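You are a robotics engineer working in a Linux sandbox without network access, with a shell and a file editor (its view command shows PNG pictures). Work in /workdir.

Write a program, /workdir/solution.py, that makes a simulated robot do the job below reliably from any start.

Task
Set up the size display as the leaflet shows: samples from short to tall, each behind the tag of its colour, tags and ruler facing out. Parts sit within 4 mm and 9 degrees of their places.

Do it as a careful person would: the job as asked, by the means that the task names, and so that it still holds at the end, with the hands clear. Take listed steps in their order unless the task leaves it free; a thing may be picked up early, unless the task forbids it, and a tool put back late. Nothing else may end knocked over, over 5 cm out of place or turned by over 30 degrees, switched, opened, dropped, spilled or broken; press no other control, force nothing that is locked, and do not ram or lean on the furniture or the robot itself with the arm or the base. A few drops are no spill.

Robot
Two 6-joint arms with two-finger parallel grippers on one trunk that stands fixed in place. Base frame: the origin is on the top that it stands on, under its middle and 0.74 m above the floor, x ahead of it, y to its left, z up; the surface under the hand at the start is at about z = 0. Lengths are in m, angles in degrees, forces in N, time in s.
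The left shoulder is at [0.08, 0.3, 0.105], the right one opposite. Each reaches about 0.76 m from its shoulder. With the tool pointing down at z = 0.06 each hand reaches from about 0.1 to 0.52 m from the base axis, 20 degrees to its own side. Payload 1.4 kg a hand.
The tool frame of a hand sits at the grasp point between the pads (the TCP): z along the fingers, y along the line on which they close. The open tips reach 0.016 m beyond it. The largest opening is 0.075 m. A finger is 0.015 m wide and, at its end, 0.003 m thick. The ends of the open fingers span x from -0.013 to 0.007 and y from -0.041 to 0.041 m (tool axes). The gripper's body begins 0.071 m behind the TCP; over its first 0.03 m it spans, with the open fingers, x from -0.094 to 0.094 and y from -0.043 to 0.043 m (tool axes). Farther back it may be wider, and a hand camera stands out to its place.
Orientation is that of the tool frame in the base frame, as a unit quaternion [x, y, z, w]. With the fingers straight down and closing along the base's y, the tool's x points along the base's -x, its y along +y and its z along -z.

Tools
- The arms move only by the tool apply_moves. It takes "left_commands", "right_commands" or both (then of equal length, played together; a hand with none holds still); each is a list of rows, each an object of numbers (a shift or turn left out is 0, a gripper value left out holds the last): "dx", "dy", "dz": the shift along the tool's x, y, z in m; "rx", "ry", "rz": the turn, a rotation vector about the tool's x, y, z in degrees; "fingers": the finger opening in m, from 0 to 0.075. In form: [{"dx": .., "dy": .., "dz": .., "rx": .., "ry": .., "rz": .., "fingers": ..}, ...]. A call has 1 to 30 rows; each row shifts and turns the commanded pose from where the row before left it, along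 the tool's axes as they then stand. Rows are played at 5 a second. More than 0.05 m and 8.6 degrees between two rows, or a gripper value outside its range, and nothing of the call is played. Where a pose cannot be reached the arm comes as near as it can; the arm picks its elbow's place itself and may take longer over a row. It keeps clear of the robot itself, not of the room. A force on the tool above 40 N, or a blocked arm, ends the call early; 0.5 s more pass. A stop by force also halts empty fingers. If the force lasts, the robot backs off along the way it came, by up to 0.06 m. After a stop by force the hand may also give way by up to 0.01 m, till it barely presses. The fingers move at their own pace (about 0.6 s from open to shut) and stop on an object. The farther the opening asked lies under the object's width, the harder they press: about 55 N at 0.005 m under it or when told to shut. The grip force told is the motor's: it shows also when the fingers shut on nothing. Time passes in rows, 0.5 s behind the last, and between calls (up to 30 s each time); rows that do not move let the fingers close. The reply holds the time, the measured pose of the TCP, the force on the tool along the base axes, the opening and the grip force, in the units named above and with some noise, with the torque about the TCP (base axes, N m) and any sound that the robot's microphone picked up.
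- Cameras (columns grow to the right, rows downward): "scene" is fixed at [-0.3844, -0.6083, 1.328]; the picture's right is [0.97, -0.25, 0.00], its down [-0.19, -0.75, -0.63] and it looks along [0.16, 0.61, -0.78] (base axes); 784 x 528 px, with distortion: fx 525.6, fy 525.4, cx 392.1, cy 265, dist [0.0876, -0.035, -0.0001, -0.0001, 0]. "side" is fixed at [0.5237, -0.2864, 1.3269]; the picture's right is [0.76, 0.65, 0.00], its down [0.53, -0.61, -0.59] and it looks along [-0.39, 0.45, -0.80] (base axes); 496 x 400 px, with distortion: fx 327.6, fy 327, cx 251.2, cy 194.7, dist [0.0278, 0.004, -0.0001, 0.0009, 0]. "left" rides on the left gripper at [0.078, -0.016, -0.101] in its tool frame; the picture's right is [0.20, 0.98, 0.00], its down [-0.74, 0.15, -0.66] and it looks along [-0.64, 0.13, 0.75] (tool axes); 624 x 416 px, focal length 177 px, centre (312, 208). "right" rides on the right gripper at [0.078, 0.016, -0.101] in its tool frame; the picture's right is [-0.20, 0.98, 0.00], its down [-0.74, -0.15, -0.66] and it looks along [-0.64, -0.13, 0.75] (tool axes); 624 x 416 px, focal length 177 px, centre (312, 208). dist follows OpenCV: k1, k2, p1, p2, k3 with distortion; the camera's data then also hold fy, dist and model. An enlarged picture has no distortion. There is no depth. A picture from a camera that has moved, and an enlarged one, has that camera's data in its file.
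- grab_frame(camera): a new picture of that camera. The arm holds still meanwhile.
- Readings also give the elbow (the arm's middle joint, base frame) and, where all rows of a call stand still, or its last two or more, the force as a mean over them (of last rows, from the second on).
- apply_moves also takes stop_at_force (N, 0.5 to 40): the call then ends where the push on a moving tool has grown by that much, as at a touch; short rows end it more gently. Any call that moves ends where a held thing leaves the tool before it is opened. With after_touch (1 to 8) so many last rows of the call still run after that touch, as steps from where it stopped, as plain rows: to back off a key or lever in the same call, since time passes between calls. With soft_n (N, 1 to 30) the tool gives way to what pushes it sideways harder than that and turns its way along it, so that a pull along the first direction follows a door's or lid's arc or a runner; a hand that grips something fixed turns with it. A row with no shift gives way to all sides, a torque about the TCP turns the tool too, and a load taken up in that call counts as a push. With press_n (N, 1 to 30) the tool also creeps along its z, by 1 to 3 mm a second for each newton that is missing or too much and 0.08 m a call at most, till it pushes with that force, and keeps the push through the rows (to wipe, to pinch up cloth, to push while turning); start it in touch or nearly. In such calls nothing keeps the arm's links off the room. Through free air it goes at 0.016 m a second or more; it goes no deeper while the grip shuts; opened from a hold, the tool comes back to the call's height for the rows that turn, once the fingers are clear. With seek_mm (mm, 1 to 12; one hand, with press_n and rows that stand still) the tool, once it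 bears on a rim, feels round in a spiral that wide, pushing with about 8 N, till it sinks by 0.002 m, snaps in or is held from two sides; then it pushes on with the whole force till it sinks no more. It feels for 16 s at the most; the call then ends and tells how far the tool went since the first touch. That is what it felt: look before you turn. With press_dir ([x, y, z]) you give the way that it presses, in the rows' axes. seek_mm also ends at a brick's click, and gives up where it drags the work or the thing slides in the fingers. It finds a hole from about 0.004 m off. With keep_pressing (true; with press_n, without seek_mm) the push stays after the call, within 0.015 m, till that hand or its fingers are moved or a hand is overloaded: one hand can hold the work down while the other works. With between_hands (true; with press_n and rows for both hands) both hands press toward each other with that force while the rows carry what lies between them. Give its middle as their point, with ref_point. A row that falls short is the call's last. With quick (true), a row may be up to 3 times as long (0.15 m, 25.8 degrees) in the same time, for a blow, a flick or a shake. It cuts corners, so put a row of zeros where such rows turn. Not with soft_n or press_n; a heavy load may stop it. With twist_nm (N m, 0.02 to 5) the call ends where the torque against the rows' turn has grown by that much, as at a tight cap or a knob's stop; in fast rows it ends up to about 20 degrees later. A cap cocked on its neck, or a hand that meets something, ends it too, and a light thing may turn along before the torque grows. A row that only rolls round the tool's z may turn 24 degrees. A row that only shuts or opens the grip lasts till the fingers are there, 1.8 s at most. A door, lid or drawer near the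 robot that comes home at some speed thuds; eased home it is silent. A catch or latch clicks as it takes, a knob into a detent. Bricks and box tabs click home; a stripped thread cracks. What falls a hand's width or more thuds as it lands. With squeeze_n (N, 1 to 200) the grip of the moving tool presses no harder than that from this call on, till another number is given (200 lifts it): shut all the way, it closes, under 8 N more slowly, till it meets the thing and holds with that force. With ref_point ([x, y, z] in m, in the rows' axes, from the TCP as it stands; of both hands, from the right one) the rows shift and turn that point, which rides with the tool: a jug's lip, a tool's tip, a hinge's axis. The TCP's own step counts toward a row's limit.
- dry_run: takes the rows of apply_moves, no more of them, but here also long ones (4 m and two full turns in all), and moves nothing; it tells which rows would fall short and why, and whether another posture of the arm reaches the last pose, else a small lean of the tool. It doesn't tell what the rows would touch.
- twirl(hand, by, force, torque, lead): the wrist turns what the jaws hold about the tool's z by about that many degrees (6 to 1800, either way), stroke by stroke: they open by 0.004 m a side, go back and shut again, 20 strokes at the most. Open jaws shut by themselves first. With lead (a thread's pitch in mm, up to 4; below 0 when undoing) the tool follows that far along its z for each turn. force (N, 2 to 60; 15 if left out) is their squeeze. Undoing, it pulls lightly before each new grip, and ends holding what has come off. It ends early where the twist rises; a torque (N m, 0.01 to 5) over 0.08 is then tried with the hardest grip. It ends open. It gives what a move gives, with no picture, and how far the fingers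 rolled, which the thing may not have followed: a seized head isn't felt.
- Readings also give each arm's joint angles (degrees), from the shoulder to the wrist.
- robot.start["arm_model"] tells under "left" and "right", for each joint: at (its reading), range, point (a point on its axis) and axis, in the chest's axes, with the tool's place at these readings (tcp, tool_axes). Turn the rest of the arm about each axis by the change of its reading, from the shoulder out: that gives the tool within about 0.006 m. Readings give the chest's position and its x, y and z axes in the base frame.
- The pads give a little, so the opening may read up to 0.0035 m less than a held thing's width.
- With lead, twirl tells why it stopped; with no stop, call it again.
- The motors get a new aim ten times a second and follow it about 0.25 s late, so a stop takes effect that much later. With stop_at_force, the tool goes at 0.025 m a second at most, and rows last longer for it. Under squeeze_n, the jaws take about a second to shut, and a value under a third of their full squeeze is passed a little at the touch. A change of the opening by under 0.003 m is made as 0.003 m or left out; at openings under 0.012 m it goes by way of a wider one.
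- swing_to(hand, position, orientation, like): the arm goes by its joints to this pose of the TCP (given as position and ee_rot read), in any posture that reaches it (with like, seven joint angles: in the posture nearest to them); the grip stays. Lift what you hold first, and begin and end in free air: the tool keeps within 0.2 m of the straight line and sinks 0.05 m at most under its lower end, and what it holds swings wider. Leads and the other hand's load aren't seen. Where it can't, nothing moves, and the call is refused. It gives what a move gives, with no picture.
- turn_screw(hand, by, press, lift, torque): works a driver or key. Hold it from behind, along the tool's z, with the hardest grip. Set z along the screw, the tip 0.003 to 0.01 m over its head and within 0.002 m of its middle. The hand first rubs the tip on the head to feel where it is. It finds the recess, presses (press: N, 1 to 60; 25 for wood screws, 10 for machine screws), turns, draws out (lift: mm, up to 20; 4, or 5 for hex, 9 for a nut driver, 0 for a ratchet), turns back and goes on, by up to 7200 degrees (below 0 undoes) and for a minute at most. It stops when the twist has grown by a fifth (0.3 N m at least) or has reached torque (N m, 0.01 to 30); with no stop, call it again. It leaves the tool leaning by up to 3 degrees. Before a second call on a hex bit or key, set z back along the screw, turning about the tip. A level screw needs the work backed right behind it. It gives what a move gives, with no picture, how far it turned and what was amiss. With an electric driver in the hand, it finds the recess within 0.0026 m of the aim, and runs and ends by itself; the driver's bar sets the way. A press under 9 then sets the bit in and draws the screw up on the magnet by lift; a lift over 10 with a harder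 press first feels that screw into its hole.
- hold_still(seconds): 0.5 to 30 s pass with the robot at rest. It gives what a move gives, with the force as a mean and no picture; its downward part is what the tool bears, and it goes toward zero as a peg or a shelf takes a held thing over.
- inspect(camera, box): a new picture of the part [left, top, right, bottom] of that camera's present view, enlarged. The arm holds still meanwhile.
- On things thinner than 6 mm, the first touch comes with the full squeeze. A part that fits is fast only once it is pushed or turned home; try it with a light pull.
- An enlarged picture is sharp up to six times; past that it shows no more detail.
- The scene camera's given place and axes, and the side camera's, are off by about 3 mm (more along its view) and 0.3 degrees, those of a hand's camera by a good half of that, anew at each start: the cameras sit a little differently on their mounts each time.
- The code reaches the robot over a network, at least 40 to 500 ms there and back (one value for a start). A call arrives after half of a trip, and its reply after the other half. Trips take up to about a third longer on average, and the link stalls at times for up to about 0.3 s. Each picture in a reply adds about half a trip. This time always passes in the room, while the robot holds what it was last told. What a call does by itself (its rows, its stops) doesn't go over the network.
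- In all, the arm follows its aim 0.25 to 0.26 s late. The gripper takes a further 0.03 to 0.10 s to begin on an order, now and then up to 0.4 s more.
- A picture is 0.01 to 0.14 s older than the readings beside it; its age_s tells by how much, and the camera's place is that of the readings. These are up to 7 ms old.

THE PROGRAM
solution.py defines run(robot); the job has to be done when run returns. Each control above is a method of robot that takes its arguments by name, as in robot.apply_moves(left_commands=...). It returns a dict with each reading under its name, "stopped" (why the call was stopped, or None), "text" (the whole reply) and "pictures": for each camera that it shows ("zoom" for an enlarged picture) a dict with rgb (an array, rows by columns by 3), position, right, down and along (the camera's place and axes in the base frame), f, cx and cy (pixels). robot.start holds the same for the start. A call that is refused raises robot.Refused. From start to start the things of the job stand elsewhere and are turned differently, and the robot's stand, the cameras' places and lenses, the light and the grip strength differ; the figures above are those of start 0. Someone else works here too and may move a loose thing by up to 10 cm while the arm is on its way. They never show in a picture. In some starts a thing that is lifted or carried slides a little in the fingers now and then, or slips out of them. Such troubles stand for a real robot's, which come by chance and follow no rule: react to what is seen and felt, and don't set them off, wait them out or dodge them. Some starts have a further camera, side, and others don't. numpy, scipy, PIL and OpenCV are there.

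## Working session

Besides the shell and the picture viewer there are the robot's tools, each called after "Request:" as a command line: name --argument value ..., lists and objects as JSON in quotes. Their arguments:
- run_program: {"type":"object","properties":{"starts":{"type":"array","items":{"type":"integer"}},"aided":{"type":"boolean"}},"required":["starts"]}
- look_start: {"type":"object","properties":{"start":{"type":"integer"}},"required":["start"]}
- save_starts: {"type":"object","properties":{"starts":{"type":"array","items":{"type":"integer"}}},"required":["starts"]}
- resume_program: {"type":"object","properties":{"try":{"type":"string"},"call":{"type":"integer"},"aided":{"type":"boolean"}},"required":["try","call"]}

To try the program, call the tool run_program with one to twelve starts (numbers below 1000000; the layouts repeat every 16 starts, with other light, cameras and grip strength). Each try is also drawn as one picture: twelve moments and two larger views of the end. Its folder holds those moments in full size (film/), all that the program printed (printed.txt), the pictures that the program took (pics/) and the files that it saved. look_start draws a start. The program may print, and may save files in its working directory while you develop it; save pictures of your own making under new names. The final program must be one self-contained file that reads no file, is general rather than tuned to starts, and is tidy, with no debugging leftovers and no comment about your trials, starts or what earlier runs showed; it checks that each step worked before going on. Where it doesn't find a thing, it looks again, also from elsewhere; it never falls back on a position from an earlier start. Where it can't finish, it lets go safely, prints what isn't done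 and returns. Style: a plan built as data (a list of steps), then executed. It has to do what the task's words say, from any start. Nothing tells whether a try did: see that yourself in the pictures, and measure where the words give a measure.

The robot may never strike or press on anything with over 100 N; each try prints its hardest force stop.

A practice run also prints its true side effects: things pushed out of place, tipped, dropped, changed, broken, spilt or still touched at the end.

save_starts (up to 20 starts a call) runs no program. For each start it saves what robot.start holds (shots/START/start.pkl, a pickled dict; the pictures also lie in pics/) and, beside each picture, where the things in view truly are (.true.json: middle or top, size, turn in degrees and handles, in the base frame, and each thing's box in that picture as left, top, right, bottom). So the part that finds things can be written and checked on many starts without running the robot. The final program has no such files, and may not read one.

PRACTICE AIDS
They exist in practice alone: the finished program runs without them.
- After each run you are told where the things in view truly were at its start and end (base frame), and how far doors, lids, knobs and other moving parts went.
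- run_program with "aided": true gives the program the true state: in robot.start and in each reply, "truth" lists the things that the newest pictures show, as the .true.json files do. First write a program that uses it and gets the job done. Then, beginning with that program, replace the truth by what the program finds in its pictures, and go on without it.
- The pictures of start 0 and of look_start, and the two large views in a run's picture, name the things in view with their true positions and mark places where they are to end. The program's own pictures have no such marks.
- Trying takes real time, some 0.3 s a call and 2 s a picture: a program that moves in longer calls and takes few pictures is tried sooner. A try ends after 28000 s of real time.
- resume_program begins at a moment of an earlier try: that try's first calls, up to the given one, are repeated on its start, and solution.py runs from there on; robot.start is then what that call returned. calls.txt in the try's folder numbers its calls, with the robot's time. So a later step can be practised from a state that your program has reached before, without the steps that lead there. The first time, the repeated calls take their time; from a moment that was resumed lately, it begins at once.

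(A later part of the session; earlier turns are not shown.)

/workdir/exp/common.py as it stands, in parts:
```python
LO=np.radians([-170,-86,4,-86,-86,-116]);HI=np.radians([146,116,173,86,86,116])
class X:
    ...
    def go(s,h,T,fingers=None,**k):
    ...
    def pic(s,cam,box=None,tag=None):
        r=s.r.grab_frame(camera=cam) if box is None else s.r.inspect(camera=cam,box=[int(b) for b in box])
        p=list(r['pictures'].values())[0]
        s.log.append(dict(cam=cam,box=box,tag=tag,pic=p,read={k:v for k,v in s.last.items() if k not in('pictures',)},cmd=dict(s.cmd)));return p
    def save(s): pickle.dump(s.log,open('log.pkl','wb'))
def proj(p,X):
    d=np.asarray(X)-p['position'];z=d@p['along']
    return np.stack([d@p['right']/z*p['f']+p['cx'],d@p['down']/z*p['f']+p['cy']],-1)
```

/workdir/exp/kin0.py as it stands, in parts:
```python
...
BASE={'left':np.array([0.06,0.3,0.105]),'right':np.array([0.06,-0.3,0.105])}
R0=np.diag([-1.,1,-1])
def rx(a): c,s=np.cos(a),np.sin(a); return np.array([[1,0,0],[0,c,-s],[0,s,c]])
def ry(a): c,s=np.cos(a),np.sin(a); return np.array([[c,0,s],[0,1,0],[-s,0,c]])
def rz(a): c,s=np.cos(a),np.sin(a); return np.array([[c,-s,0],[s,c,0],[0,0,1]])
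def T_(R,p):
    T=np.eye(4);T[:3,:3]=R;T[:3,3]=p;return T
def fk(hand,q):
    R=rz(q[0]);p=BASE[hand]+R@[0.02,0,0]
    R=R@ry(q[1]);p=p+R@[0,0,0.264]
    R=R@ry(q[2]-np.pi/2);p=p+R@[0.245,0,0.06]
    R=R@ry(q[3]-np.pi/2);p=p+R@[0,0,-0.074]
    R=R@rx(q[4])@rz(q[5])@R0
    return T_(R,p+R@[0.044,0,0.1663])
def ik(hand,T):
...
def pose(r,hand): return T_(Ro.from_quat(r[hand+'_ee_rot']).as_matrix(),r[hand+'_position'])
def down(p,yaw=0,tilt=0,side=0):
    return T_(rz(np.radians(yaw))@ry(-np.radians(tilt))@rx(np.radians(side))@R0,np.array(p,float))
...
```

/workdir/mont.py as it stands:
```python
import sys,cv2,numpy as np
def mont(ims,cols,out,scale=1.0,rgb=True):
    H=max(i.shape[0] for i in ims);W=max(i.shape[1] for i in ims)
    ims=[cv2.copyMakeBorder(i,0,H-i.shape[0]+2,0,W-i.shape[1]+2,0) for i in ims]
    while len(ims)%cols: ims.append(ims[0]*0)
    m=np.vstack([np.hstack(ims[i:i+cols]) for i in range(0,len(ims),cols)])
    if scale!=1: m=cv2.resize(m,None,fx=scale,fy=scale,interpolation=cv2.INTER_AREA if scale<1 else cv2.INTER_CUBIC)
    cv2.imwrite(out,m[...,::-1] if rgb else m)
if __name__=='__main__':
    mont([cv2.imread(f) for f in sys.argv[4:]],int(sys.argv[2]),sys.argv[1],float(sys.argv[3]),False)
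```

View /workdir/tmp/a.png

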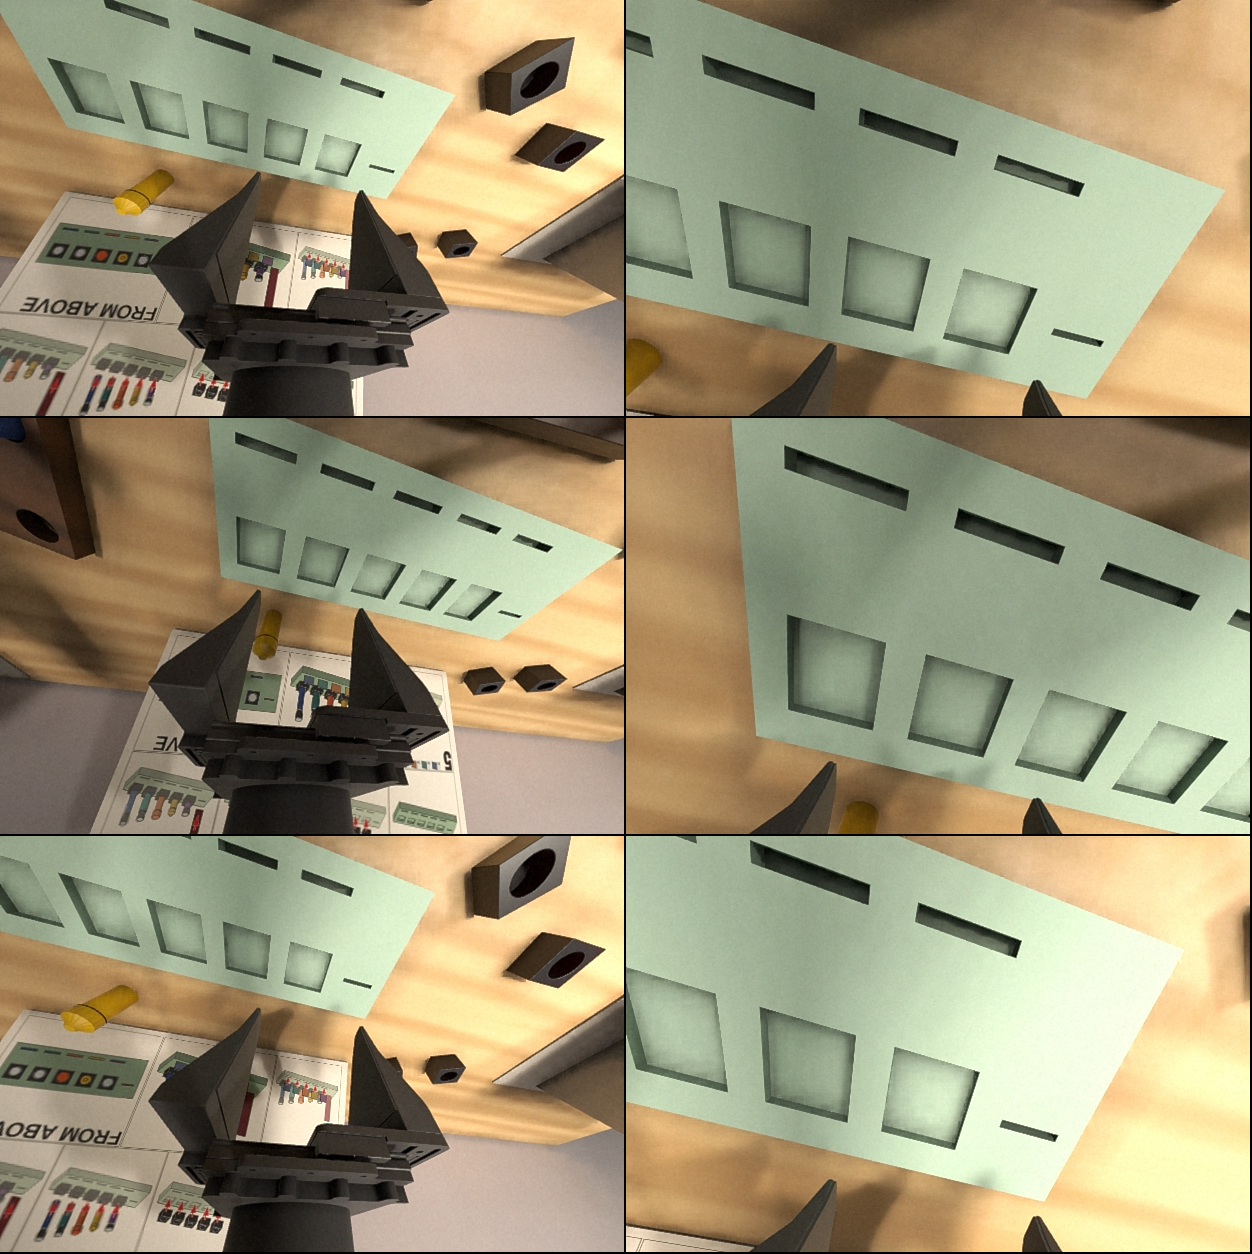

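View /workdir/tmp/b.png

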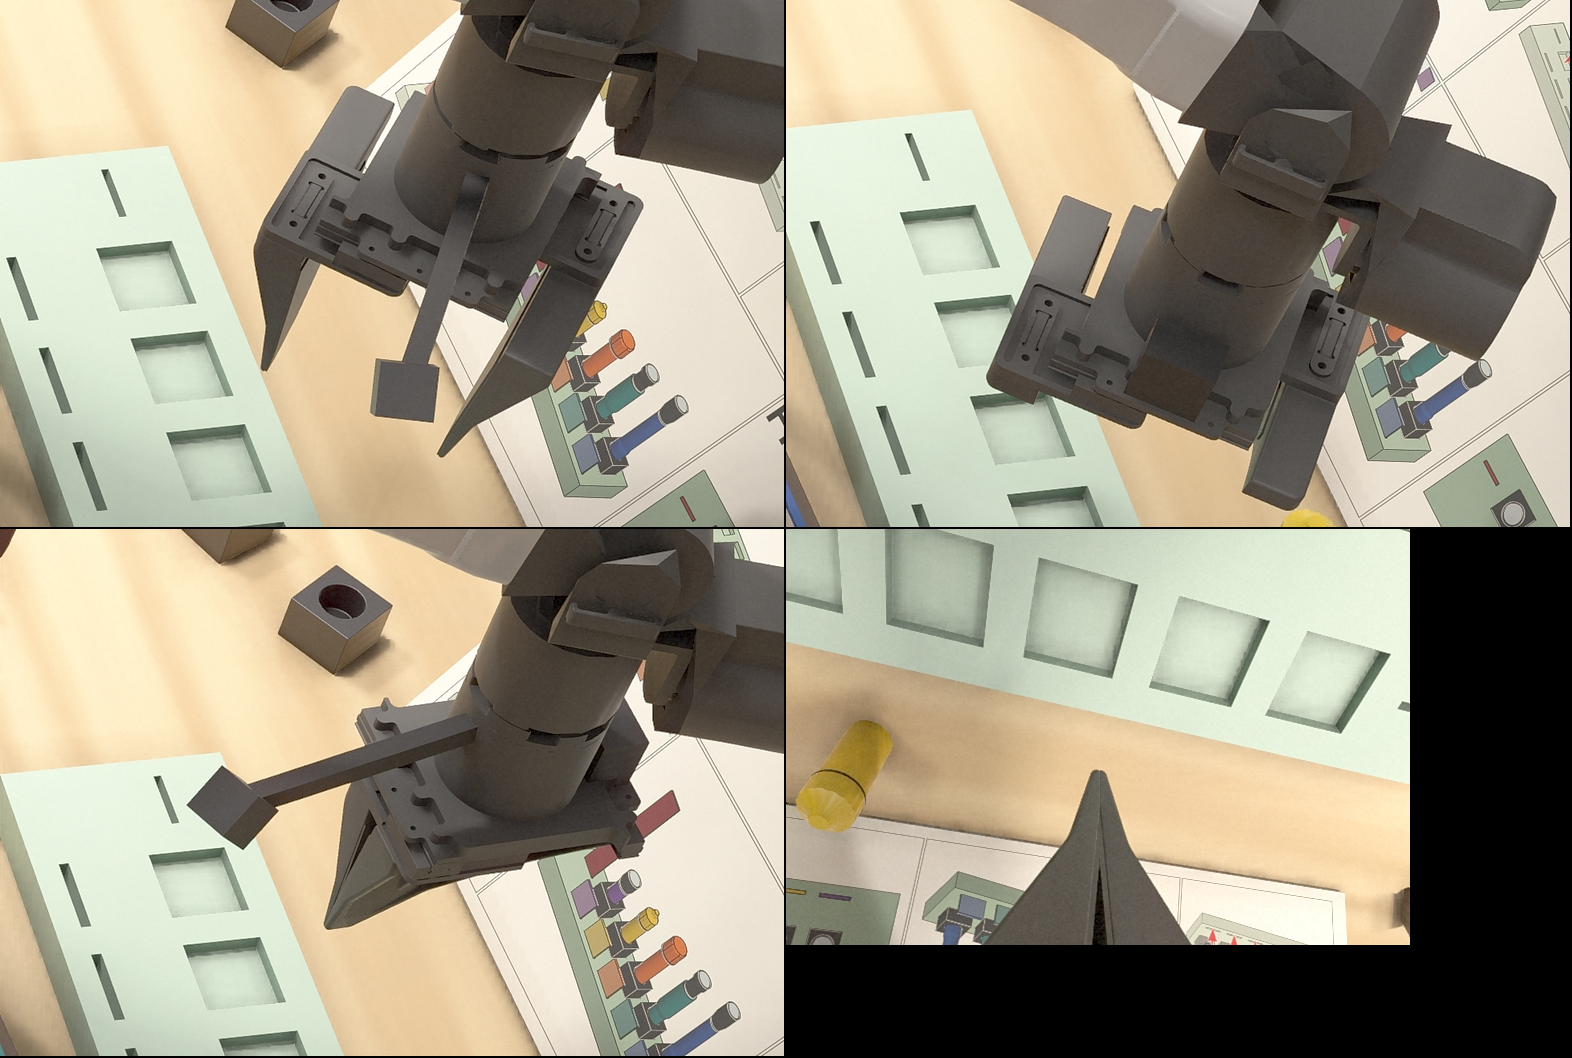

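View /workdir/tmp/c.png

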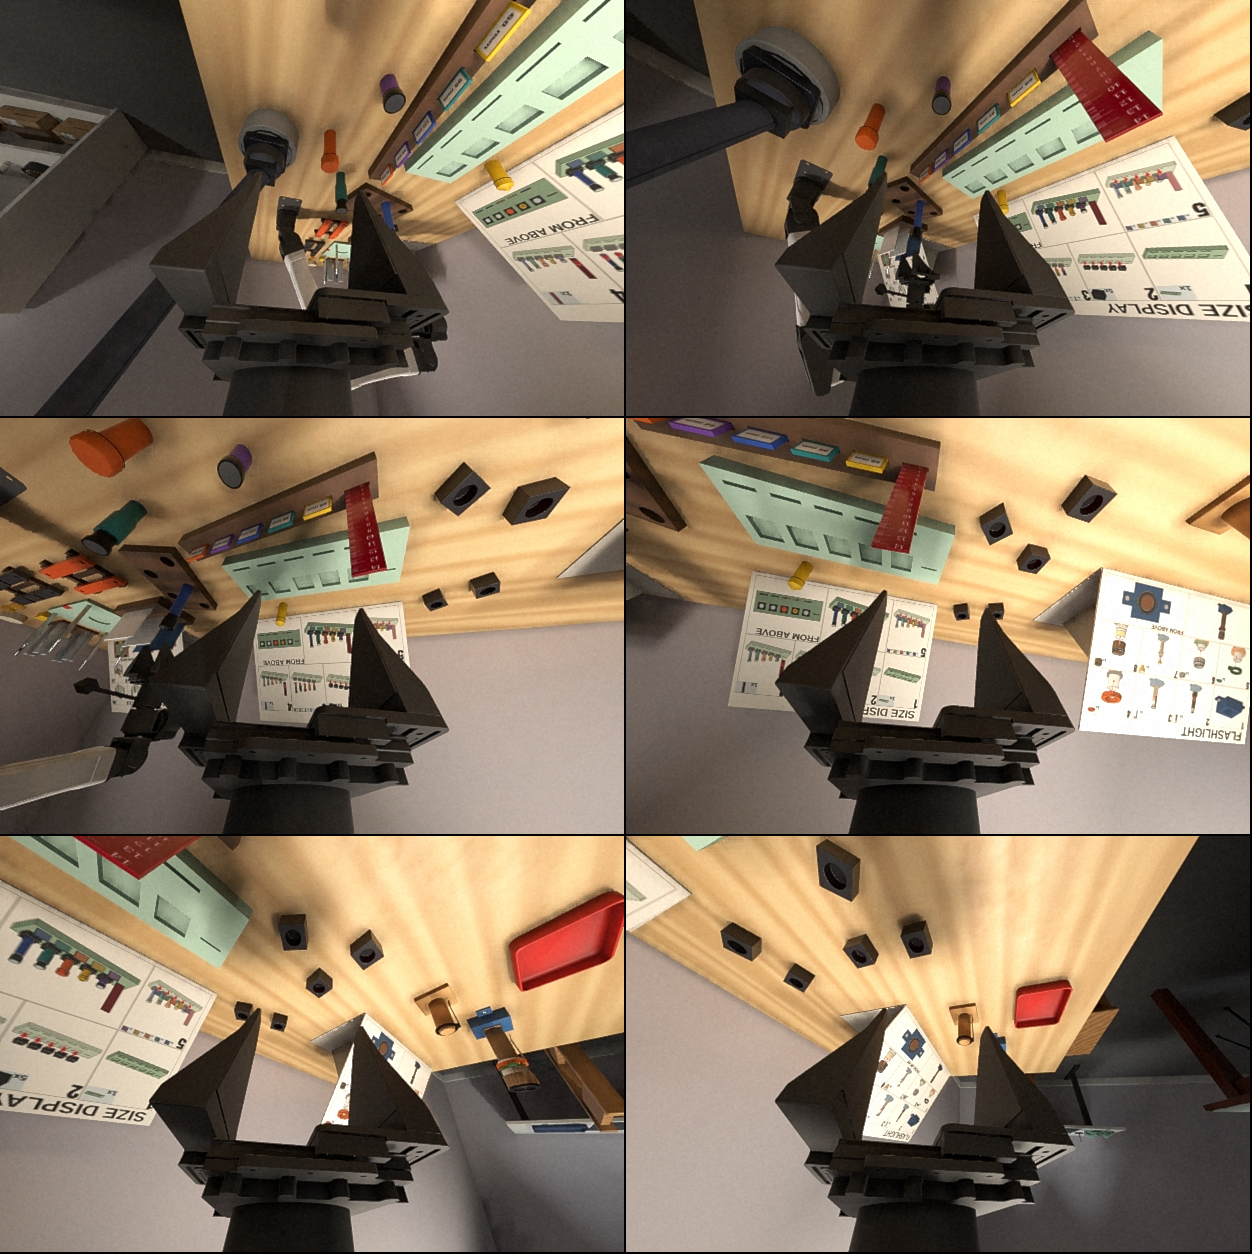

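```bash
cd /workdir; cat > exp/bfit.py <<'E'
import sys; sys.path.insert(0,'/workdir/exp'); sys.path.insert(0,'/workdir')
from kin0 import *
import cv2
from scipy.optimize import least_squares
from scipy.ndimage import map_coordinates, gaussian_filter
def camT(p): 
    R=np.array([p['right'],p['down'],p['along']]).T;U,_,V=np.linalg.svd(R);return T_(U@V,p['position'])
def pj(p,T,X):
    Y=X@T[:3,:3].T+T[:3,3];return Y[:,:2]/Y[:,2:]*p['f']+[p['cx'],p['cy']]
def ex(v): return T_(Ro.from_rotvec(v[3:]).as_matrix(),v[:3])
def lg(T): return np.r_[T[:3,3],Ro.from_matrix(T[:3,:3]).as_rotvec()]
E
python3 - <<'E'
import sys; sys.path.insert(0,'/workdir/exp')
from bfit import *
L=pickle.load(open('runs/005_start1/log.pkl','rb'))
p=L[4]['pic']
# outer corners by eye in picture 4 + picture 0
p=L[0]['pic']
B=T_(rz(np.radians(-92)),[0.332,0.163,0])
c=np.array([[.16,.055,.028],[-.16,.055,.028],[-.16,-.055,.028],[.16,-.055,.028]])
print(pj(p,np.linalg.inv(camT(p))@B,c))
# homography from green hull
for i in (0,2,4,6,8):
    p=L[i]['pic'];im=p['rgb'].astype(float);m=((im[...,1]-im[...,0])>8).astype(np.uint8)
    n,lab,st,_=cv2.connectedComponentsWithStats(m);k=1+st[1:,4].argmax()
    h=cv2.convexHull(cv2.findNonZero((lab==k).astype(np.uint8)));print(i,cv2.approxPolyDP(h,3,True).reshape(-1,2).tolist(),pj(p,np.linalg.inv(camT(p))@B,c).round().tolist())
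E
```

```text
[[ 81.5292 135.0398]
 [388.2331 198.8958]
 [454.7467  94.9853]
 [-30.5365 -60.9455]]
0 [[453, 96], [387, 195], [377, 196], [69, 126], [0, 12], [0, 0], [190, 0]] [[82.0, 135.0], [388.0, 199.0], [455.0, 95.0], [-31.0, -61.0]]
2 [[558, 122], [461, 208], [193, 145], [163, 0], [237, 0]] [[197.0, 151.0], [463.0, 210.0], [561.0, 119.0], [165.0, -12.0]]
4 [[620, 132], [499, 220], [223, 158], [210, 0], [284, 0]] [[227.0, 162.0], [502.0, 221.0], [625.0, 128.0], [214.0, -14.0]]
6 [[540, 110], [439, 212], [112, 140], [46, 0], [263, 0]] [[120.0, 146.0], [440.0, 213.0], [542.0, 106.0], [17.0, -79.0]]
8 [[432, 59], [365, 179], [359, 180], [0, 93], [0, 0], [292, 0]] [[18.0, 106.0], [365.0, 183.0], [430.0, 60.0], [-184.0, -160.0]]
```

```bash
cd /workdir; cat > exp/bgeo.py <<'E'
from bfit import *
L=pickle.load(open('/workdir/runs/005_start1/log.pkl','rb'))
B=T_(rz(np.radians(-92)),[0.332,0.163,0])
p=L[4]['pic']
c=np.array([[.16,.055,.028],[-.16,.055,.028],[-.16,-.055,.028]])
T0=np.linalg.inv(camT(p))@B
r=least_squares(lambda v:np.r_[(pj(p,ex(v)@T0,c)-[[222.5,158.5],[499,221],[621,132]]).ravel(),v*3],np.zeros(6));print(r.x)
T=ex(r.x)@T0
for k,i in enumerate((4,5)):
    p=L[i]['pic']
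    xs=np.arange(-.17,.17,.00025);ys=np.arange(.065,-.065,-.00025);X,Y=np.meshgrid(xs,ys)
    uv=pj(p,T,np.c_[X.ravel(),Y.ravel(),np.full(X.size,.028)]).reshape(*X.shape,2).astype(np.float32)
    im=cv2.remap(p['rgb'],uv[...,0],uv[...,1],cv2.INTER_CUBIC)
    for x in np.arange(-.16,.161,.02): cv2.putText(im,'%d'%round(x*1000),(int((x+.17)/.00025),15),0,.4,(255,0,0));cv2.line(im,(int((x+.17)/.00025),0),(int((x+.17)/.00025),600),(255,0,0),1)
    for y in np.arange(-.06,.061,.02): cv2.putText(im,'%d'%round(y*1000),(0,int((.065-y)/.00025)),0,.4,(255,0,0));cv2.line(im,(0,int((.065-y)/.00025)),(1400,int((.065-y)/.00025)),(255,0,0),1)
    if k==0: cv2.imwrite('/workdir/tmp/a.png',im[...,::-1])
E
cd exp; python3 bgeo.py
```

```text
[ 0.015   0.0038 -0.011   0.0157 -0.066  -0.0005]
```

View /workdir/tmp/a.png

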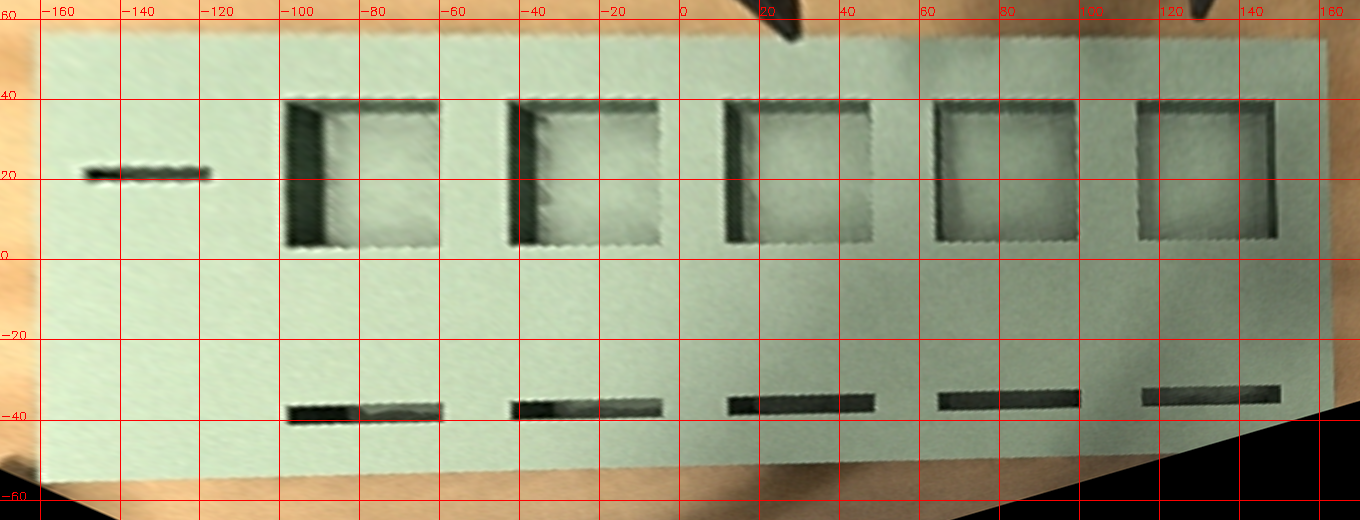

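```bash
cd /workdir; cat >> exp/bfit.py <<'E'
def rect(cx,cy,w,h,z,n=6,m=None):
    P=[];D=[]
    c=np.array([[-w,-h],[w,-h],[w,h],[-w,h]])/2+[cx,cy]
    for k in range(4):
        a,b=c[k],c[(k+1)%4];nn=n if (k%2==0 or m is None) else m
        for t in np.linspace(.15,.85,nn) if nn>1 else [.5]:
            P.append([*(a+(b-a)*t),z]);D.append([*((b-a)/np.linalg.norm(b-a)),0])
    return np.array(P),np.array(D)
def board_pts(g):
    x0,pitch,py,ps,sy,sl,sw,rxx,ryy,rl,rw=g[:11]
    parts=[rect(0,0,.32,.11,.028,40,14)]
    parts+=[rect(x0+k*pitch,py,ps,ps,.028) for k in range(5)]+[rect(x0+k*pitch,sy,sl,sw,.028,6,1) for k in range(5)]+[rect(rxx,ryy,rl,rw,.028,6,1)]
    kind=np.concatenate([np.full(len(p[0]),i) for i,p in enumerate(parts)])
    return np.vstack([p[0] for p in parts]),np.vstack([p[1] for p in parts]),kind
def edges(p,T,P,D,L,kind):
    uv=pj(p,T,P);t=pj(p,T,P+D*1e-4)-uv;t/=np.linalg.norm(t,axis=1)[:,None];n=np.c_[t[:,1],-t[:,0]]
    out=pj(p,T,P+np.c_[D[:,1],-D[:,0],0*D[:,0]]*1e-4)-uv;n*=np.sign((n*out).sum(1))[:,None]
    s=np.arange(-L-2,L+2.01,.25);im=p.setdefault('fl',p['rgb'].astype(np.float32))
    prof=0
    for o in (-1.5,0,1.5):
        xy=(uv[:,None]+n[:,None]*s[None,:,None]+t[:,None]*o-0.5*OFF).astype(np.float32)
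        prof=prof+cv2.remap(im,xy[...,0],xy[...,1],cv2.INTER_LINEAR)/3
    from scipy.ndimage import gaussian_filter1d
    g=gaussian_filter1d(prof,2.5,axis=1,order=1)*4
    mag=np.where(kind[:,None]==0,np.maximum(g[...,0]-g[...,1],0)*2,np.maximum(g.mean(-1),0))
    sc=mag*np.exp(-.5*(s/L)**2);sc[:,:8]=0;sc[:,-8:]=0
    pk=(mag>=np.roll(mag,1,1))&(mag>=np.roll(mag,-1,1));k=(sc*pk).argmax(1);i=np.arange(len(k));k=np.clip(k,1,len(s)-2)
    a,b,c=mag[i,k-1],mag[i,k],mag[i,k+1];d=s[k]+.25*.5*(a-c)/np.minimum(a-2*b+c,-1e-6)
    H,W=im.shape[:2];ok=(b>4)&(uv[:,0]>L+3)&(uv[:,1]>L+3)&(uv[:,0]<W-L-3)&(uv[:,1]<H-L-3)&(k>8)
    return uv+n*d[:,None],n,ok
OFF=1
E
cat > exp/bgeo.py <<'E'
from bfit import *
import bfit
L=pickle.load(open('/workdir/runs/005_start1/log.pkl','rb'))
B=T_(rz(np.radians(-92)),[0.332,0.163,0])
g=np.array([-.079,.053,.021,.037,-.037,.037,.005,-.133,.021,.030,.004])
idx=[0,2,4,6,8]
Ts={i:np.linalg.inv(camT(L[i]['pic']))@B for i in idx}
for Lp in (14,10,7,5,4,3,3,2):
  M={}
  P,D,kind=board_pts(g)
  for i in idx:
    for j in (i,i+1):
        M[j]=edges(L[j]['pic'],Ts[i],P,D,Lp*(1 if j==i else 1.5),kind)
  def res(x):
    P,_,_=board_pts(g+x[:11]*(Lp<6));R=[x[:11]*10]
    for a,i in enumerate(idx):
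        for j in (i,i+1):
            e,n,ok=M[j];R.append(((pj(L[j]['pic'],ex(x[11+6*a:17+6*a])@Ts[i],P)-e)*n).sum(1)[ok])
    return np.concatenate(R)
  r=least_squares(res,np.zeros(11+30),loss='cauchy',f_scale=Lp/6,x_scale=1e-3)
  g=g+r.x[:11]*(Lp<6)
  for a,i in enumerate(idx): Ts[i]=ex(r.x[11+6*a:17+6*a])@Ts[i]
  print(Lp,np.median(abs(r.fun)),len(r.fun),(g*1000).round(2))
for i in idx:
    C=B@np.linalg.inv(Ts[i]);Cr=camT(L[i]['pic']);Tr=pose(L[i]['read'],'left');Tt=C@np.linalg.inv(Cr)@Tr
    e=lg(np.linalg.inv(Tr)@Tt);print(i,(e[:3]*1000).round(1),np.degrees(e[3:]).round(2),L[i]['read']['left_joint angles'])
E
cd exp; python3 bgeo.py
```

```text
14 0.5154950622306651 2235 [ -79.   53.   21.   37.  -37.   37.    5. -133.   21.   30.    4.]
10 0.53406064777428 2408 [ -79.   53.   21.   37.  -37.   37.    5. -133.   21.   30.    4.]
7 0.48359624344895014 2415 [ -79.   53.   21.   37.  -37.   37.    5. -133.   21.   30.    4.]
5 0.07901262811537461 2304 [ -84.73   52.93   19.99   37.1   -39.9    37.05    4.88 -134.84   20.03   28.92    3.55]
4 0.0744594838782821 2480 [ -84.83   52.95   19.96   37.13  -39.96   37.04    4.89 -134.86   20.01   28.87    3.56]
3 0.0737344031471972 2489 [ -84.83   52.95   19.96   37.13  -39.96   37.04    4.89 -134.86   20.01   28.86    3.56]
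3 0.07349873123598938 2488 [ -84.83   52.95   19.96   37.13  -39.96   37.04    4.89 -134.86   20.01   28.86    3.56]
2 0.07351034494262301 2495 [ -84.83   52.95   19.96   37.13  -39.96   37.04    4.89 -134.86   20.01   28.86    3.57]
0 [-2.1  2.5  3. ] [-0.31 -0.3  -1.31] [12.6, 19.3, 0.0, 88.3, 73.7, 89.2, 12.4]
2 [-2.8  2.3  3.1] [-0.32 -0.63 -1.3 ] [27.2, 25.7, 0.0, 78.5, 75.2, 89.0, 27.0]
4 [-2.4  3.   3.5] [-0.46 -0.5  -1.28] [31.4, 32.4, 0.0, 72.6, 75.0, 89.0, 31.3]
6 [-1.4  0.9  3.1] [-0.38 -0.41 -1.08] [20.5, 24.5, 0.0, 86.0, 70.4, 89.5, 20.6]
8 [-2.8  0.6  3. ] [-0.19 -0.47 -1.09] [6.7, 19.3, 0.0, 88.4, 71.9, 89.7, 6.8]
```

```bash
cd /workdir
cat >> exp/common.py <<'E'
def spheres(h,q):
    T=fk(h,q);S=[(0,s*.04,.008,.008) for s in(-1,1)]+[(-.01,s*.046,-.02,.016) for s in(-1,1)]+[(-.02,s*.05,-.05,.024) for s in(-1,1)]
    S+=[(x,y,-.085,.022) for x in(-.012,-.044,-.076) for y in(-.048,-.016,.016,.048)]+[(.078,0,-.101,.035),(.03,0,-.115,.025),(-.044,0,-.13,.035),(-.044,0,-.17,.04)]
    S=np.array(S);P=S[:,:3]@T[:3,:3].T+T[:3,3];W=T[:3,3]-T[:3,:3]@[.044,0,.1663];f=rz(q[0])@ry(q[1]+q[2]+q[3]-np.pi)@[1,0,0]
    return np.vstack([P,W+.07*f]),np.r_[S[:,3],.04]
def clear(h,q,truth):
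    P,r=spheres(h,q);d=(P[:,2]-r-.03).min()
    for t in truth:
        c=t['centre']
        if t['name']=='display board':
            d=min(d,(((c[0]+.13-P[:,0])*.82+P[:,2]*.57)-r).min());continue
        d=min(d,(np.hypot(np.maximum(np.hypot(P[:,0]-c[0],P[:,1]-c[1])-.02,0),np.maximum(P[:,2]-t['foot_top_z'][1],0))-r).min())
    return d
E
cat exp/kin0.py exp/common.py > solution.py; cat >> solution.py <<'E'
def run(robot):
    x=X(robot);truth=robot.start['truth'];rng=np.random.default_rng(1)
    b=[t for t in truth if t['name']=='display board'][0];B=T_(rz(np.radians(b['yaw'])),[*b['centre'][:2],0])
    G=np.array([[a,c,.028] for a in np.linspace(-.16,.16,9) for c in (-.05,0,.05)])@B[:3,:3].T+B[:3,3]
    pickle.dump(truth,open('truth.pkl','wb'))
    for h in ('left','right'):
        c=robot.start['pictures'][h];M=np.linalg.inv(pose(robot.start,h))@T_(np.array([c['right'],c['down'],c['along']]).T,c['position'])
        T=fk(h,x.cmd[h]);a=np.degrees(x.cmd[h][0])
        x.go(h,down([*T[:2,3],.22],a,25))
        n=0
        for it in range(60000):
            if n>=(26 if h=='left' else 10): break
            p=B[:3,3]+rng.uniform([-.2,-.3,.06],[.1,.3,.25]);a=np.degrees(np.arctan2(*(p-BASE[h])[1::-1]))
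            T=T_(rz(np.radians(a))@ry(-np.radians(rng.uniform(-20,45)))@rx(np.radians(rng.uniform(-25,25)))@rz(np.radians(rng.uniform(-110,110)))@R0,p)
            q=ik(h,T)
            if q is None or (q<LO).any() or (q>HI).any(): continue
            Y=(G-(T@M)[:3,3])@(T@M)[:3,:3];uv=Y[:,:2]/Y[:,2:]*177+[312,208]
            vis=(Y[:,2]>.03)&(uv>10).all(1)&(uv<[614,406]).all(1)&~((uv[:,1]>185)&(abs(uv[:,0]-300)<160))
            if vis.mean()<.7 or np.ptp(uv[vis],axis=0).max()<200: continue
            if min(clear(h,x.cmd[h]+(q-x.cmd[h])*t,truth) for t in np.linspace(.05,1,25))<.015: continue
            x.go(h,q);x.last=robot.apply_moves(**{h+'_commands':[{}]});x.pic(h,None,'cal');n+=1
            if n%9==1:
                for j in range(6):
                  for s in (1,-1):
                    if j in(0,3,4) and n==1:
                        d=np.zeros(6);d[j]=s*.04;x.go(h,q+d);x.go(h,q);x.last=robot.apply_moves(**{h+'_commands':[{}]});x.pic(h,None,'hyst%d%+d'%(j,s))
        T=fk(h,x.cmd[h]);a=np.degrees(x.cmd[h][0]);r=.25
        x.go(h,ik(h,down([*(BASE[h][:2]+r*np.array([np.cos(x.cmd[h][0]),np.sin(x.cmd[h][0])])),.26],a,30)))
        x.go(h,down([.31,BASE[h][1],.26],0,30))
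    x.go('left',down([.31,.1,.24],0,30),fingers=.04)
    x.go('right',down([.31,-.05,.25],75,45))
    x.pic('right',None,'side')
    p=x.log[-1]['pic'];T=fk('left',x.cmd['left']);u,v=proj(p,T[:3,3]+T[:3,:3]@[-.02,0,-.05]);x.pic('right',[u-120,v-80,u+120,v+80],'side')
    x.save()
E
```

```text
(no output)
```

Request:
run_program --starts '[0,5,12,17,18]' --aided true

```text
start 0: the program crashed; ended at 141 s after 117 calls; force stops 0; side effects: none; picture: runs/006_start0/film.png
truly, at the start (base frame, m): display board middle [0.307, 0.172, 0.014], turned -88.0 degrees; short ruler middle [0.207, 0.309, 0.087], turned -90.0 degrees; plinth middle [0.12, 0.539, 0.014], turned -10.0 degrees; key light middle [0.228, -0.188, 0.027], turned 173.0 degrees; size tag middle [0.207, 0.1, 0.032], turned -90.0 degrees; plinth middle [0.123, 0.42, 0.014], turned 108.0 degrees; pill capsule middle [0.407, 0.087, 0.034], turned 175.0 degrees; size tag middle [0.206, 0.259, 0.032], turned -90.0 degrees; plinth middle [0.382, 0.455, 0.014], turned 6.0 degrees; match case middle [0.144, -0.083, 0.042], turned 52.0 degrees; size tag middle [0.207, 0.047, 0.032], turned -90.0 degrees; plinth middle [0.42, 0.171, 0.014], turned -148.0 degrees; monocular middle [0.096, 0.068, 0.05], turned -26.0 degrees; size tag middle [0.206, 0.206, 0.032], turned -90.0 degrees; plinth middle [0.222, 0.436, 0.014], turned -36.0 degrees; penlight middle [0.321, -0.04, 0.066], turned -91.0 degrees
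truly, at the end (base frame, m): display board middle [0.307, 0.172, 0.014], turned -88.0 degrees; short ruler middle [0.207, 0.309, 0.087], turned -90.0 degrees; key light middle [0.228, -0.188, 0.027], turned 173.0 degrees; size tag middle [0.207, 0.1, 0.032], turned -90.0 degrees; plinth middle [0.123, 0.42, 0.014], turned 108.0 degrees; pill capsule middle [0.407, 0.087, 0.034], turned 175.0 degrees; size tag middle [0.206, 0.259, 0.032], turned -90.0 degrees; plinth middle [0.382, 0.455, 0.014], turned 6.0 degrees; match case middle [0.144, -0.083, 0.042], turned 52.0 degrees; size tag middle [0.207, 0.047, 0.032], turned -90.0 degrees; plinth middle [0.42, 0.171, 0.014], turned -148.0 degrees; monocular middle [0.096, 0.068, 0.05], turned -26.0 degrees; size tag middle [0.206, 0.206, 0.032], turned -90.0 degrees; plinth middle [0.222, 0.436, 0.014], turned -36.0 degrees; penlight middle [0.321, -0.04, 0.066], turned -91.0 degrees; size tag middle [0.206, 0.153, 0.032], turned -90.0 degrees
Traceback (most recent call last):
  File "solution.py", line 108, in run
    d=np.zeros(6);d[j]=s*.04;x.go(h,q+d);x.go(h,q);x.last=robot.apply_moves(**{h+'_commands':[{}]});x.pic(h,None,'hyst%d%+d'%(j,s))
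                             ~~~~^^^^^^^
  File "solution.py", line 55, in go
    if q is None or (q<LO).any() or (q>HI).any(): print('unreach',T[:3,3],q); return None
                                                                  ~^^^^^^
IndexError: too many indices for array: array is 1-dimensional, but 2 were indexed

start 5: the program ran to its end; ended at 182 s after 166 calls; force stops 0; side effects: none; picture: runs/006_start5/film.png
truly, at the start (base frame, m): display board middle [0.33, 0.04, 0.014], turned -83.0 degrees; short ruler middle [0.207, 0.165, 0.087], turned -90.0 degrees; plinth middle [0.15, 0.364, 0.014], turned 26.0 degrees; key light middle [0.157, -0.172, 0.027], turned -156.0 degrees; size tag middle [0.205, -0.044, 0.032], turned -90.0 degrees; plinth middle [0.114, 0.141, 0.014], turned 172.0 degrees; pill capsule middle [0.454, -0.284, 0.034], turned 127.0 degrees; size tag middle [0.205, 0.115, 0.032], turned -90.0 degrees; plinth middle [0.349, 0.26, 0.014], turned -37.0 degrees; match case middle [0.087, -0.04, 0.042], turned 68.0 degrees; size tag middle [0.205, -0.097, 0.032], turned -90.0 degrees; plinth middle [0.42, 0.285, 0.014], turned 80.0 degrees; monocular middle [0.116, -0.112, 0.05], turned -30.0 degrees; size tag middle [0.205, 0.062, 0.032], turned -90.0 degrees; plinth middle [0.338, 0.366, 0.014], turned 39.0 degrees; penlight middle [0.305, -0.195, 0.066], turned -90.0 degrees
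truly, at the end (base frame, m): display board middle [0.329, 0.044, 0.014], turned -83.0 degrees; short ruler middle [0.187, 0.148, 0.087], turned -91.0 degrees; plinth middle [0.15, 0.364, 0.014], turned 26.0 degrees; key light middle [0.157, -0.172, 0.027], turned -156.0 degrees; size tag middle [0.181, -0.062, 0.032], turned -91.0 degrees; plinth middle [0.114, 0.141, 0.014], turned 172.0 degrees; pill capsule middle [0.454, -0.284, 0.034], turned 127.0 degrees; size tag middle [0.184, 0.097, 0.032], turned -91.0 degrees; plinth middle [0.348, 0.265, 0.014], turned -37.0 degrees; match case middle [0.087, -0.04, 0.042], turned 68.0 degrees; size tag middle [0.18, -0.115, 0.032], turned -91.0 degrees; plinth middle [0.421, 0.291, 0.014], turned 84.0 degrees; monocular middle [0.116, -0.112, 0.05], turned -30.0 degrees; size tag middle [0.183, 0.044, 0.032], turned -91.0 degrees; plinth middle [0.338, 0.366, 0.014], turned 39.0 degrees; penlight middle [0.305, -0.195, 0.066], turned -90.0 degrees
!! None clock: 21.3
left_position: [0.2732, 0.3152, 0.0816]
left_ee_rot: [0.106, 0.941, -0.034, 0.319]
left_ft_force: [-1.6, -1.4, -1.1]
left_wrist_torque: [0.07, -0.07, -0.03]
left_width: 0.075
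left_grasp_force: 0.0
left_joint angles: [-11.2, -38.1, 0.0, 144.5, 38.6, 75.8, -19.6]
left_elbow: [-0.0799, 0.27
!! None clock: 23.0
left_position: [0.2734, 0.3153, 0.0818]
left_ee_rot: [0.107, 0.941, -0.034, 0.319]
left_ft_force: [-0.7, -1.0, -1.6]
left_wrist_torque: [0.04, -0.03, -0.02]
left_width: 0.075
left_grasp_force: 0.0
left_joint angles: [-11.2, -38.0, 0.0, 144.4, 38.6, 75.9, -19.6]
left_elbow: [-0.0799, 0.27

start 12: the program ran to its end; ended at 198 s after 166 calls; force stops 0; side effects: none; picture: runs/006_start12/film.png
truly, at the start (base frame, m): display board middle [0.33, 0.052, 0.014], turned -83.0 degrees; short ruler middle [0.209, 0.182, 0.087], turned -90.0 degrees; plinth middle [0.458, 0.277, 0.014], turned -162.0 degrees; key light middle [0.496, -0.254, 0.027], turned 88.0 degrees; size tag middle [0.207, -0.027, 0.032], turned -90.0 degrees; plinth middle [0.318, 0.31, 0.014], turned -147.0 degrees; pill capsule middle [0.142, -0.065, 0.034], turned 112.0 degrees; size tag middle [0.207, 0.132, 0.032], turned -90.0 degrees; plinth middle [0.091, 0.067, 0.014], turned 64.0 degrees; match case middle [0.087, -0.055, 0.042], turned -2.0 degrees; size tag middle [0.207, -0.08, 0.032], turned -90.0 degrees; plinth middle [0.156, 0.294, 0.014], turned 72.0 degrees; monocular middle [0.173, -0.207, 0.05], turned 13.0 degrees; size tag middle [0.207, 0.079, 0.032], turned -90.0 degrees; plinth middle [0.282, 0.415, 0.014], turned 13.0 degrees; penlight middle [0.305, -0.195, 0.066], turned -90.0 degrees
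truly, at the end (base frame, m): display board middle [0.33, 0.052, 0.014], turned -83.0 degrees; short ruler middle [0.209, 0.182, 0.087], turned -90.0 degrees; plinth middle [0.458, 0.277, 0.014], turned -162.0 degrees; key light middle [0.496, -0.254, 0.027], turned 88.0 degrees; size tag middle [0.207, -0.027, 0.032], turned -90.0 degrees; plinth middle [0.318, 0.31, 0.014], turned -147.0 degrees; pill capsule middle [0.142, -0.065, 0.034], turned 112.0 degrees; size tag middle [0.207, 0.132, 0.032], turned -90.0 degrees; plinth middle [0.091, 0.067, 0.014], turned 64.0 degrees; match case middle [0.087, -0.055, 0.042], turned -2.0 degrees; size tag middle [0.207, -0.08, 0.032], turned -90.0 degrees; plinth middle [0.156, 0.294, 0.014], turned 72.0 degrees; monocular middle [0.173, -0.207, 0.05], turned 13.0 degrees; size tag middle [0.207, 0.079, 0.032], turned -90.0 degrees; plinth middle [0.282, 0.415, 0.014], turned 13.0 degrees; penlight middle [0.305, -0.195, 0.066], turned -90.0 degrees

start 17: the program ran to its end; ended at 232 s after 169 calls; force stops 0; side effects: none; picture: runs/006_start17/film.png
truly, at the start (base frame, m): display board middle [0.332, 0.163, 0.014], turned -92.0 degrees; short ruler middle [0.218, 0.257, 0.087], turned -87.0 degrees; plinth middle [0.299, 0.47, 0.014], turned 0.0 degrees; key light middle [0.156, 0.129, 0.027], turned -115.0 degrees; size tag middle [0.229, 0.048, 0.032], turned -87.0 degrees; plinth middle [0.259, 0.381, 0.014], turned -133.0 degrees; pill capsule middle [0.439, 0.05, 0.034], turned 150.0 degrees; size tag middle [0.22, 0.207, 0.032], turned -87.0 degrees; plinth middle [0.486, 0.405, 0.014], turned -150.0 degrees; match case middle [0.104, 0.029, 0.042], turned 151.0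 degrees; size tag middle [0.232, -0.005, 0.032], turned -87.0 degrees; plinth middle [0.458, 0.484, 0.014], turned -67.0 degrees; monocular middle [0.16, -0.067, 0.05], turned -153.0 degrees; size tag middle [0.223, 0.154, 0.032], turned -87.0 degrees; plinth middle [0.201, 0.477, 0.014], turned 88.0 degrees; penlight middle [0.308, -0.122, 0.066], turned -108.0 degrees
truly, at the end (base frame, m): display board middle [0.332, 0.163, 0.014], turned -92.0 degrees; short ruler middle [0.218, 0.257, 0.087], turned -87.0 degrees; plinth middle [0.299, 0.47, 0.014], turned 0.0 degrees; key light middle [0.156, 0.129, 0.027], turned -115.0 degrees; size tag middle [0.229, 0.048, 0.032], turned -87.0 degrees; plinth middle [0.259, 0.381, 0.014], turned -133.0 degrees; pill capsule middle [0.439, 0.05, 0.034], turned 150.0 degrees; size tag middle [0.22, 0.207, 0.032], turned -87.0 degrees; plinth middle [0.486, 0.405, 0.014], turned -150.0 degrees; match case middle [0.104, 0.029, 0.042], turned 151.0 degrees; size tag middle [0.232, -0.005, 0.032], turned -87.0 degrees; plinth middle [0.458, 0.484, 0.014], turned -67.0 degrees; monocular middle [0.16, -0.067, 0.05], turned -153.0 degrees; size tag middle [0.223, 0.154, 0.032], turned -87.0 degrees; plinth middle [0.201, 0.477, 0.014], turned 88.0 degrees; penlight middle [0.308, -0.122, 0.066], turned -108.0 degrees
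!! None clock: 129.2
left_position: [0.1833, 0.3698, 0.1307]
left_ee_rot: [-0.175, 0.945, -0.078, 0.264]
left_ft_force: [0.9, -1.1, 2.5]
left_wrist_torque: [0.0, 0.03, 0.04]
left_width: 0.0751
left_grasp_force: 0.1
left_joint angles: [-53.3, -39.9, 0.0, 130.9, 71.4, 62.9, -28.1]
left_elbow: [-0.029, 0.1799,

start 18: the program ran to its end; ended at 177 s after 166 calls; force stops 0; side effects: none; picture: runs/006_start18/film.png
truly, at the start (base frame, m): display board middle [0.374, 0.176, 0.014], turned 87.0 degrees; short ruler middle [0.257, 0.329, 0.087], turned -88.0 degrees; plinth middle [0.152, 0.174, 0.014], turned 48.0 degrees; key light middle [0.477, 0.031, 0.027], turned -130.0 degrees; size tag middle [0.263, 0.12, 0.032], turned -88.0 degrees; plinth middle [0.329, 0.488, 0.014], turned 97.0 degrees; pill capsule middle [0.178, 0.064, 0.034], turned 22.0 degrees; size tag middle [0.256, 0.279, 0.032], turned -88.0 degrees; plinth middle [0.418, 0.46, 0.014], turned 125.0 degrees; match case middle [0.197, -0.068, 0.042], turned 7.0 degrees; size tag middle [0.265, 0.068, 0.032], turned -88.0 degrees; plinth middle [0.238, 0.405, 0.014], turned -54.0 degrees; monocular middle [0.503, -0.108, 0.05], turned -122.0 degrees; size tag middle [0.258, 0.226, 0.032], turned -88.0 degrees; plinth middle [0.569, 0.477, 0.014], turned -90.0 degrees; penlight middle [0.355, -0.045, 0.066], turned -90.0 degrees
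truly, at the end (base frame, m): display board middle [0.374, 0.176, 0.014], turned 87.0 degrees; short ruler middle [0.257, 0.329, 0.087], turned -88.0 degrees; plinth middle [0.152, 0.174, 0.014], turned 48.0 degrees; key light middle [0.477, 0.031, 0.027], turned -130.0 degrees; size tag middle [0.263, 0.12, 0.032], turned -88.0 degrees; plinth middle [0.329, 0.488, 0.014], turned 97.0 degrees; pill capsule middle [0.178, 0.064, 0.034], turned 22.0 degrees; size tag middle [0.256, 0.279, 0.032], turned -88.0 degrees; plinth middle [0.418, 0.46, 0.014], turned 125.0 degrees; match case middle [0.197, -0.068, 0.042], turned 7.0 degrees; size tag middle [0.265, 0.068, 0.032], turned -88.0 degrees; plinth middle [0.238, 0.405, 0.014], turned -54.0 degrees; monocular middle [0.503, -0.108, 0.05], turned -122.0 degrees; size tag middle [0.258, 0.226, 0.032], turned -88.0 degrees; plinth middle [0.569, 0.477, 0.014], turned -90.0 degrees; penlight middle [0.355, -0.045, 0.066], turned -90.0 degrees
```

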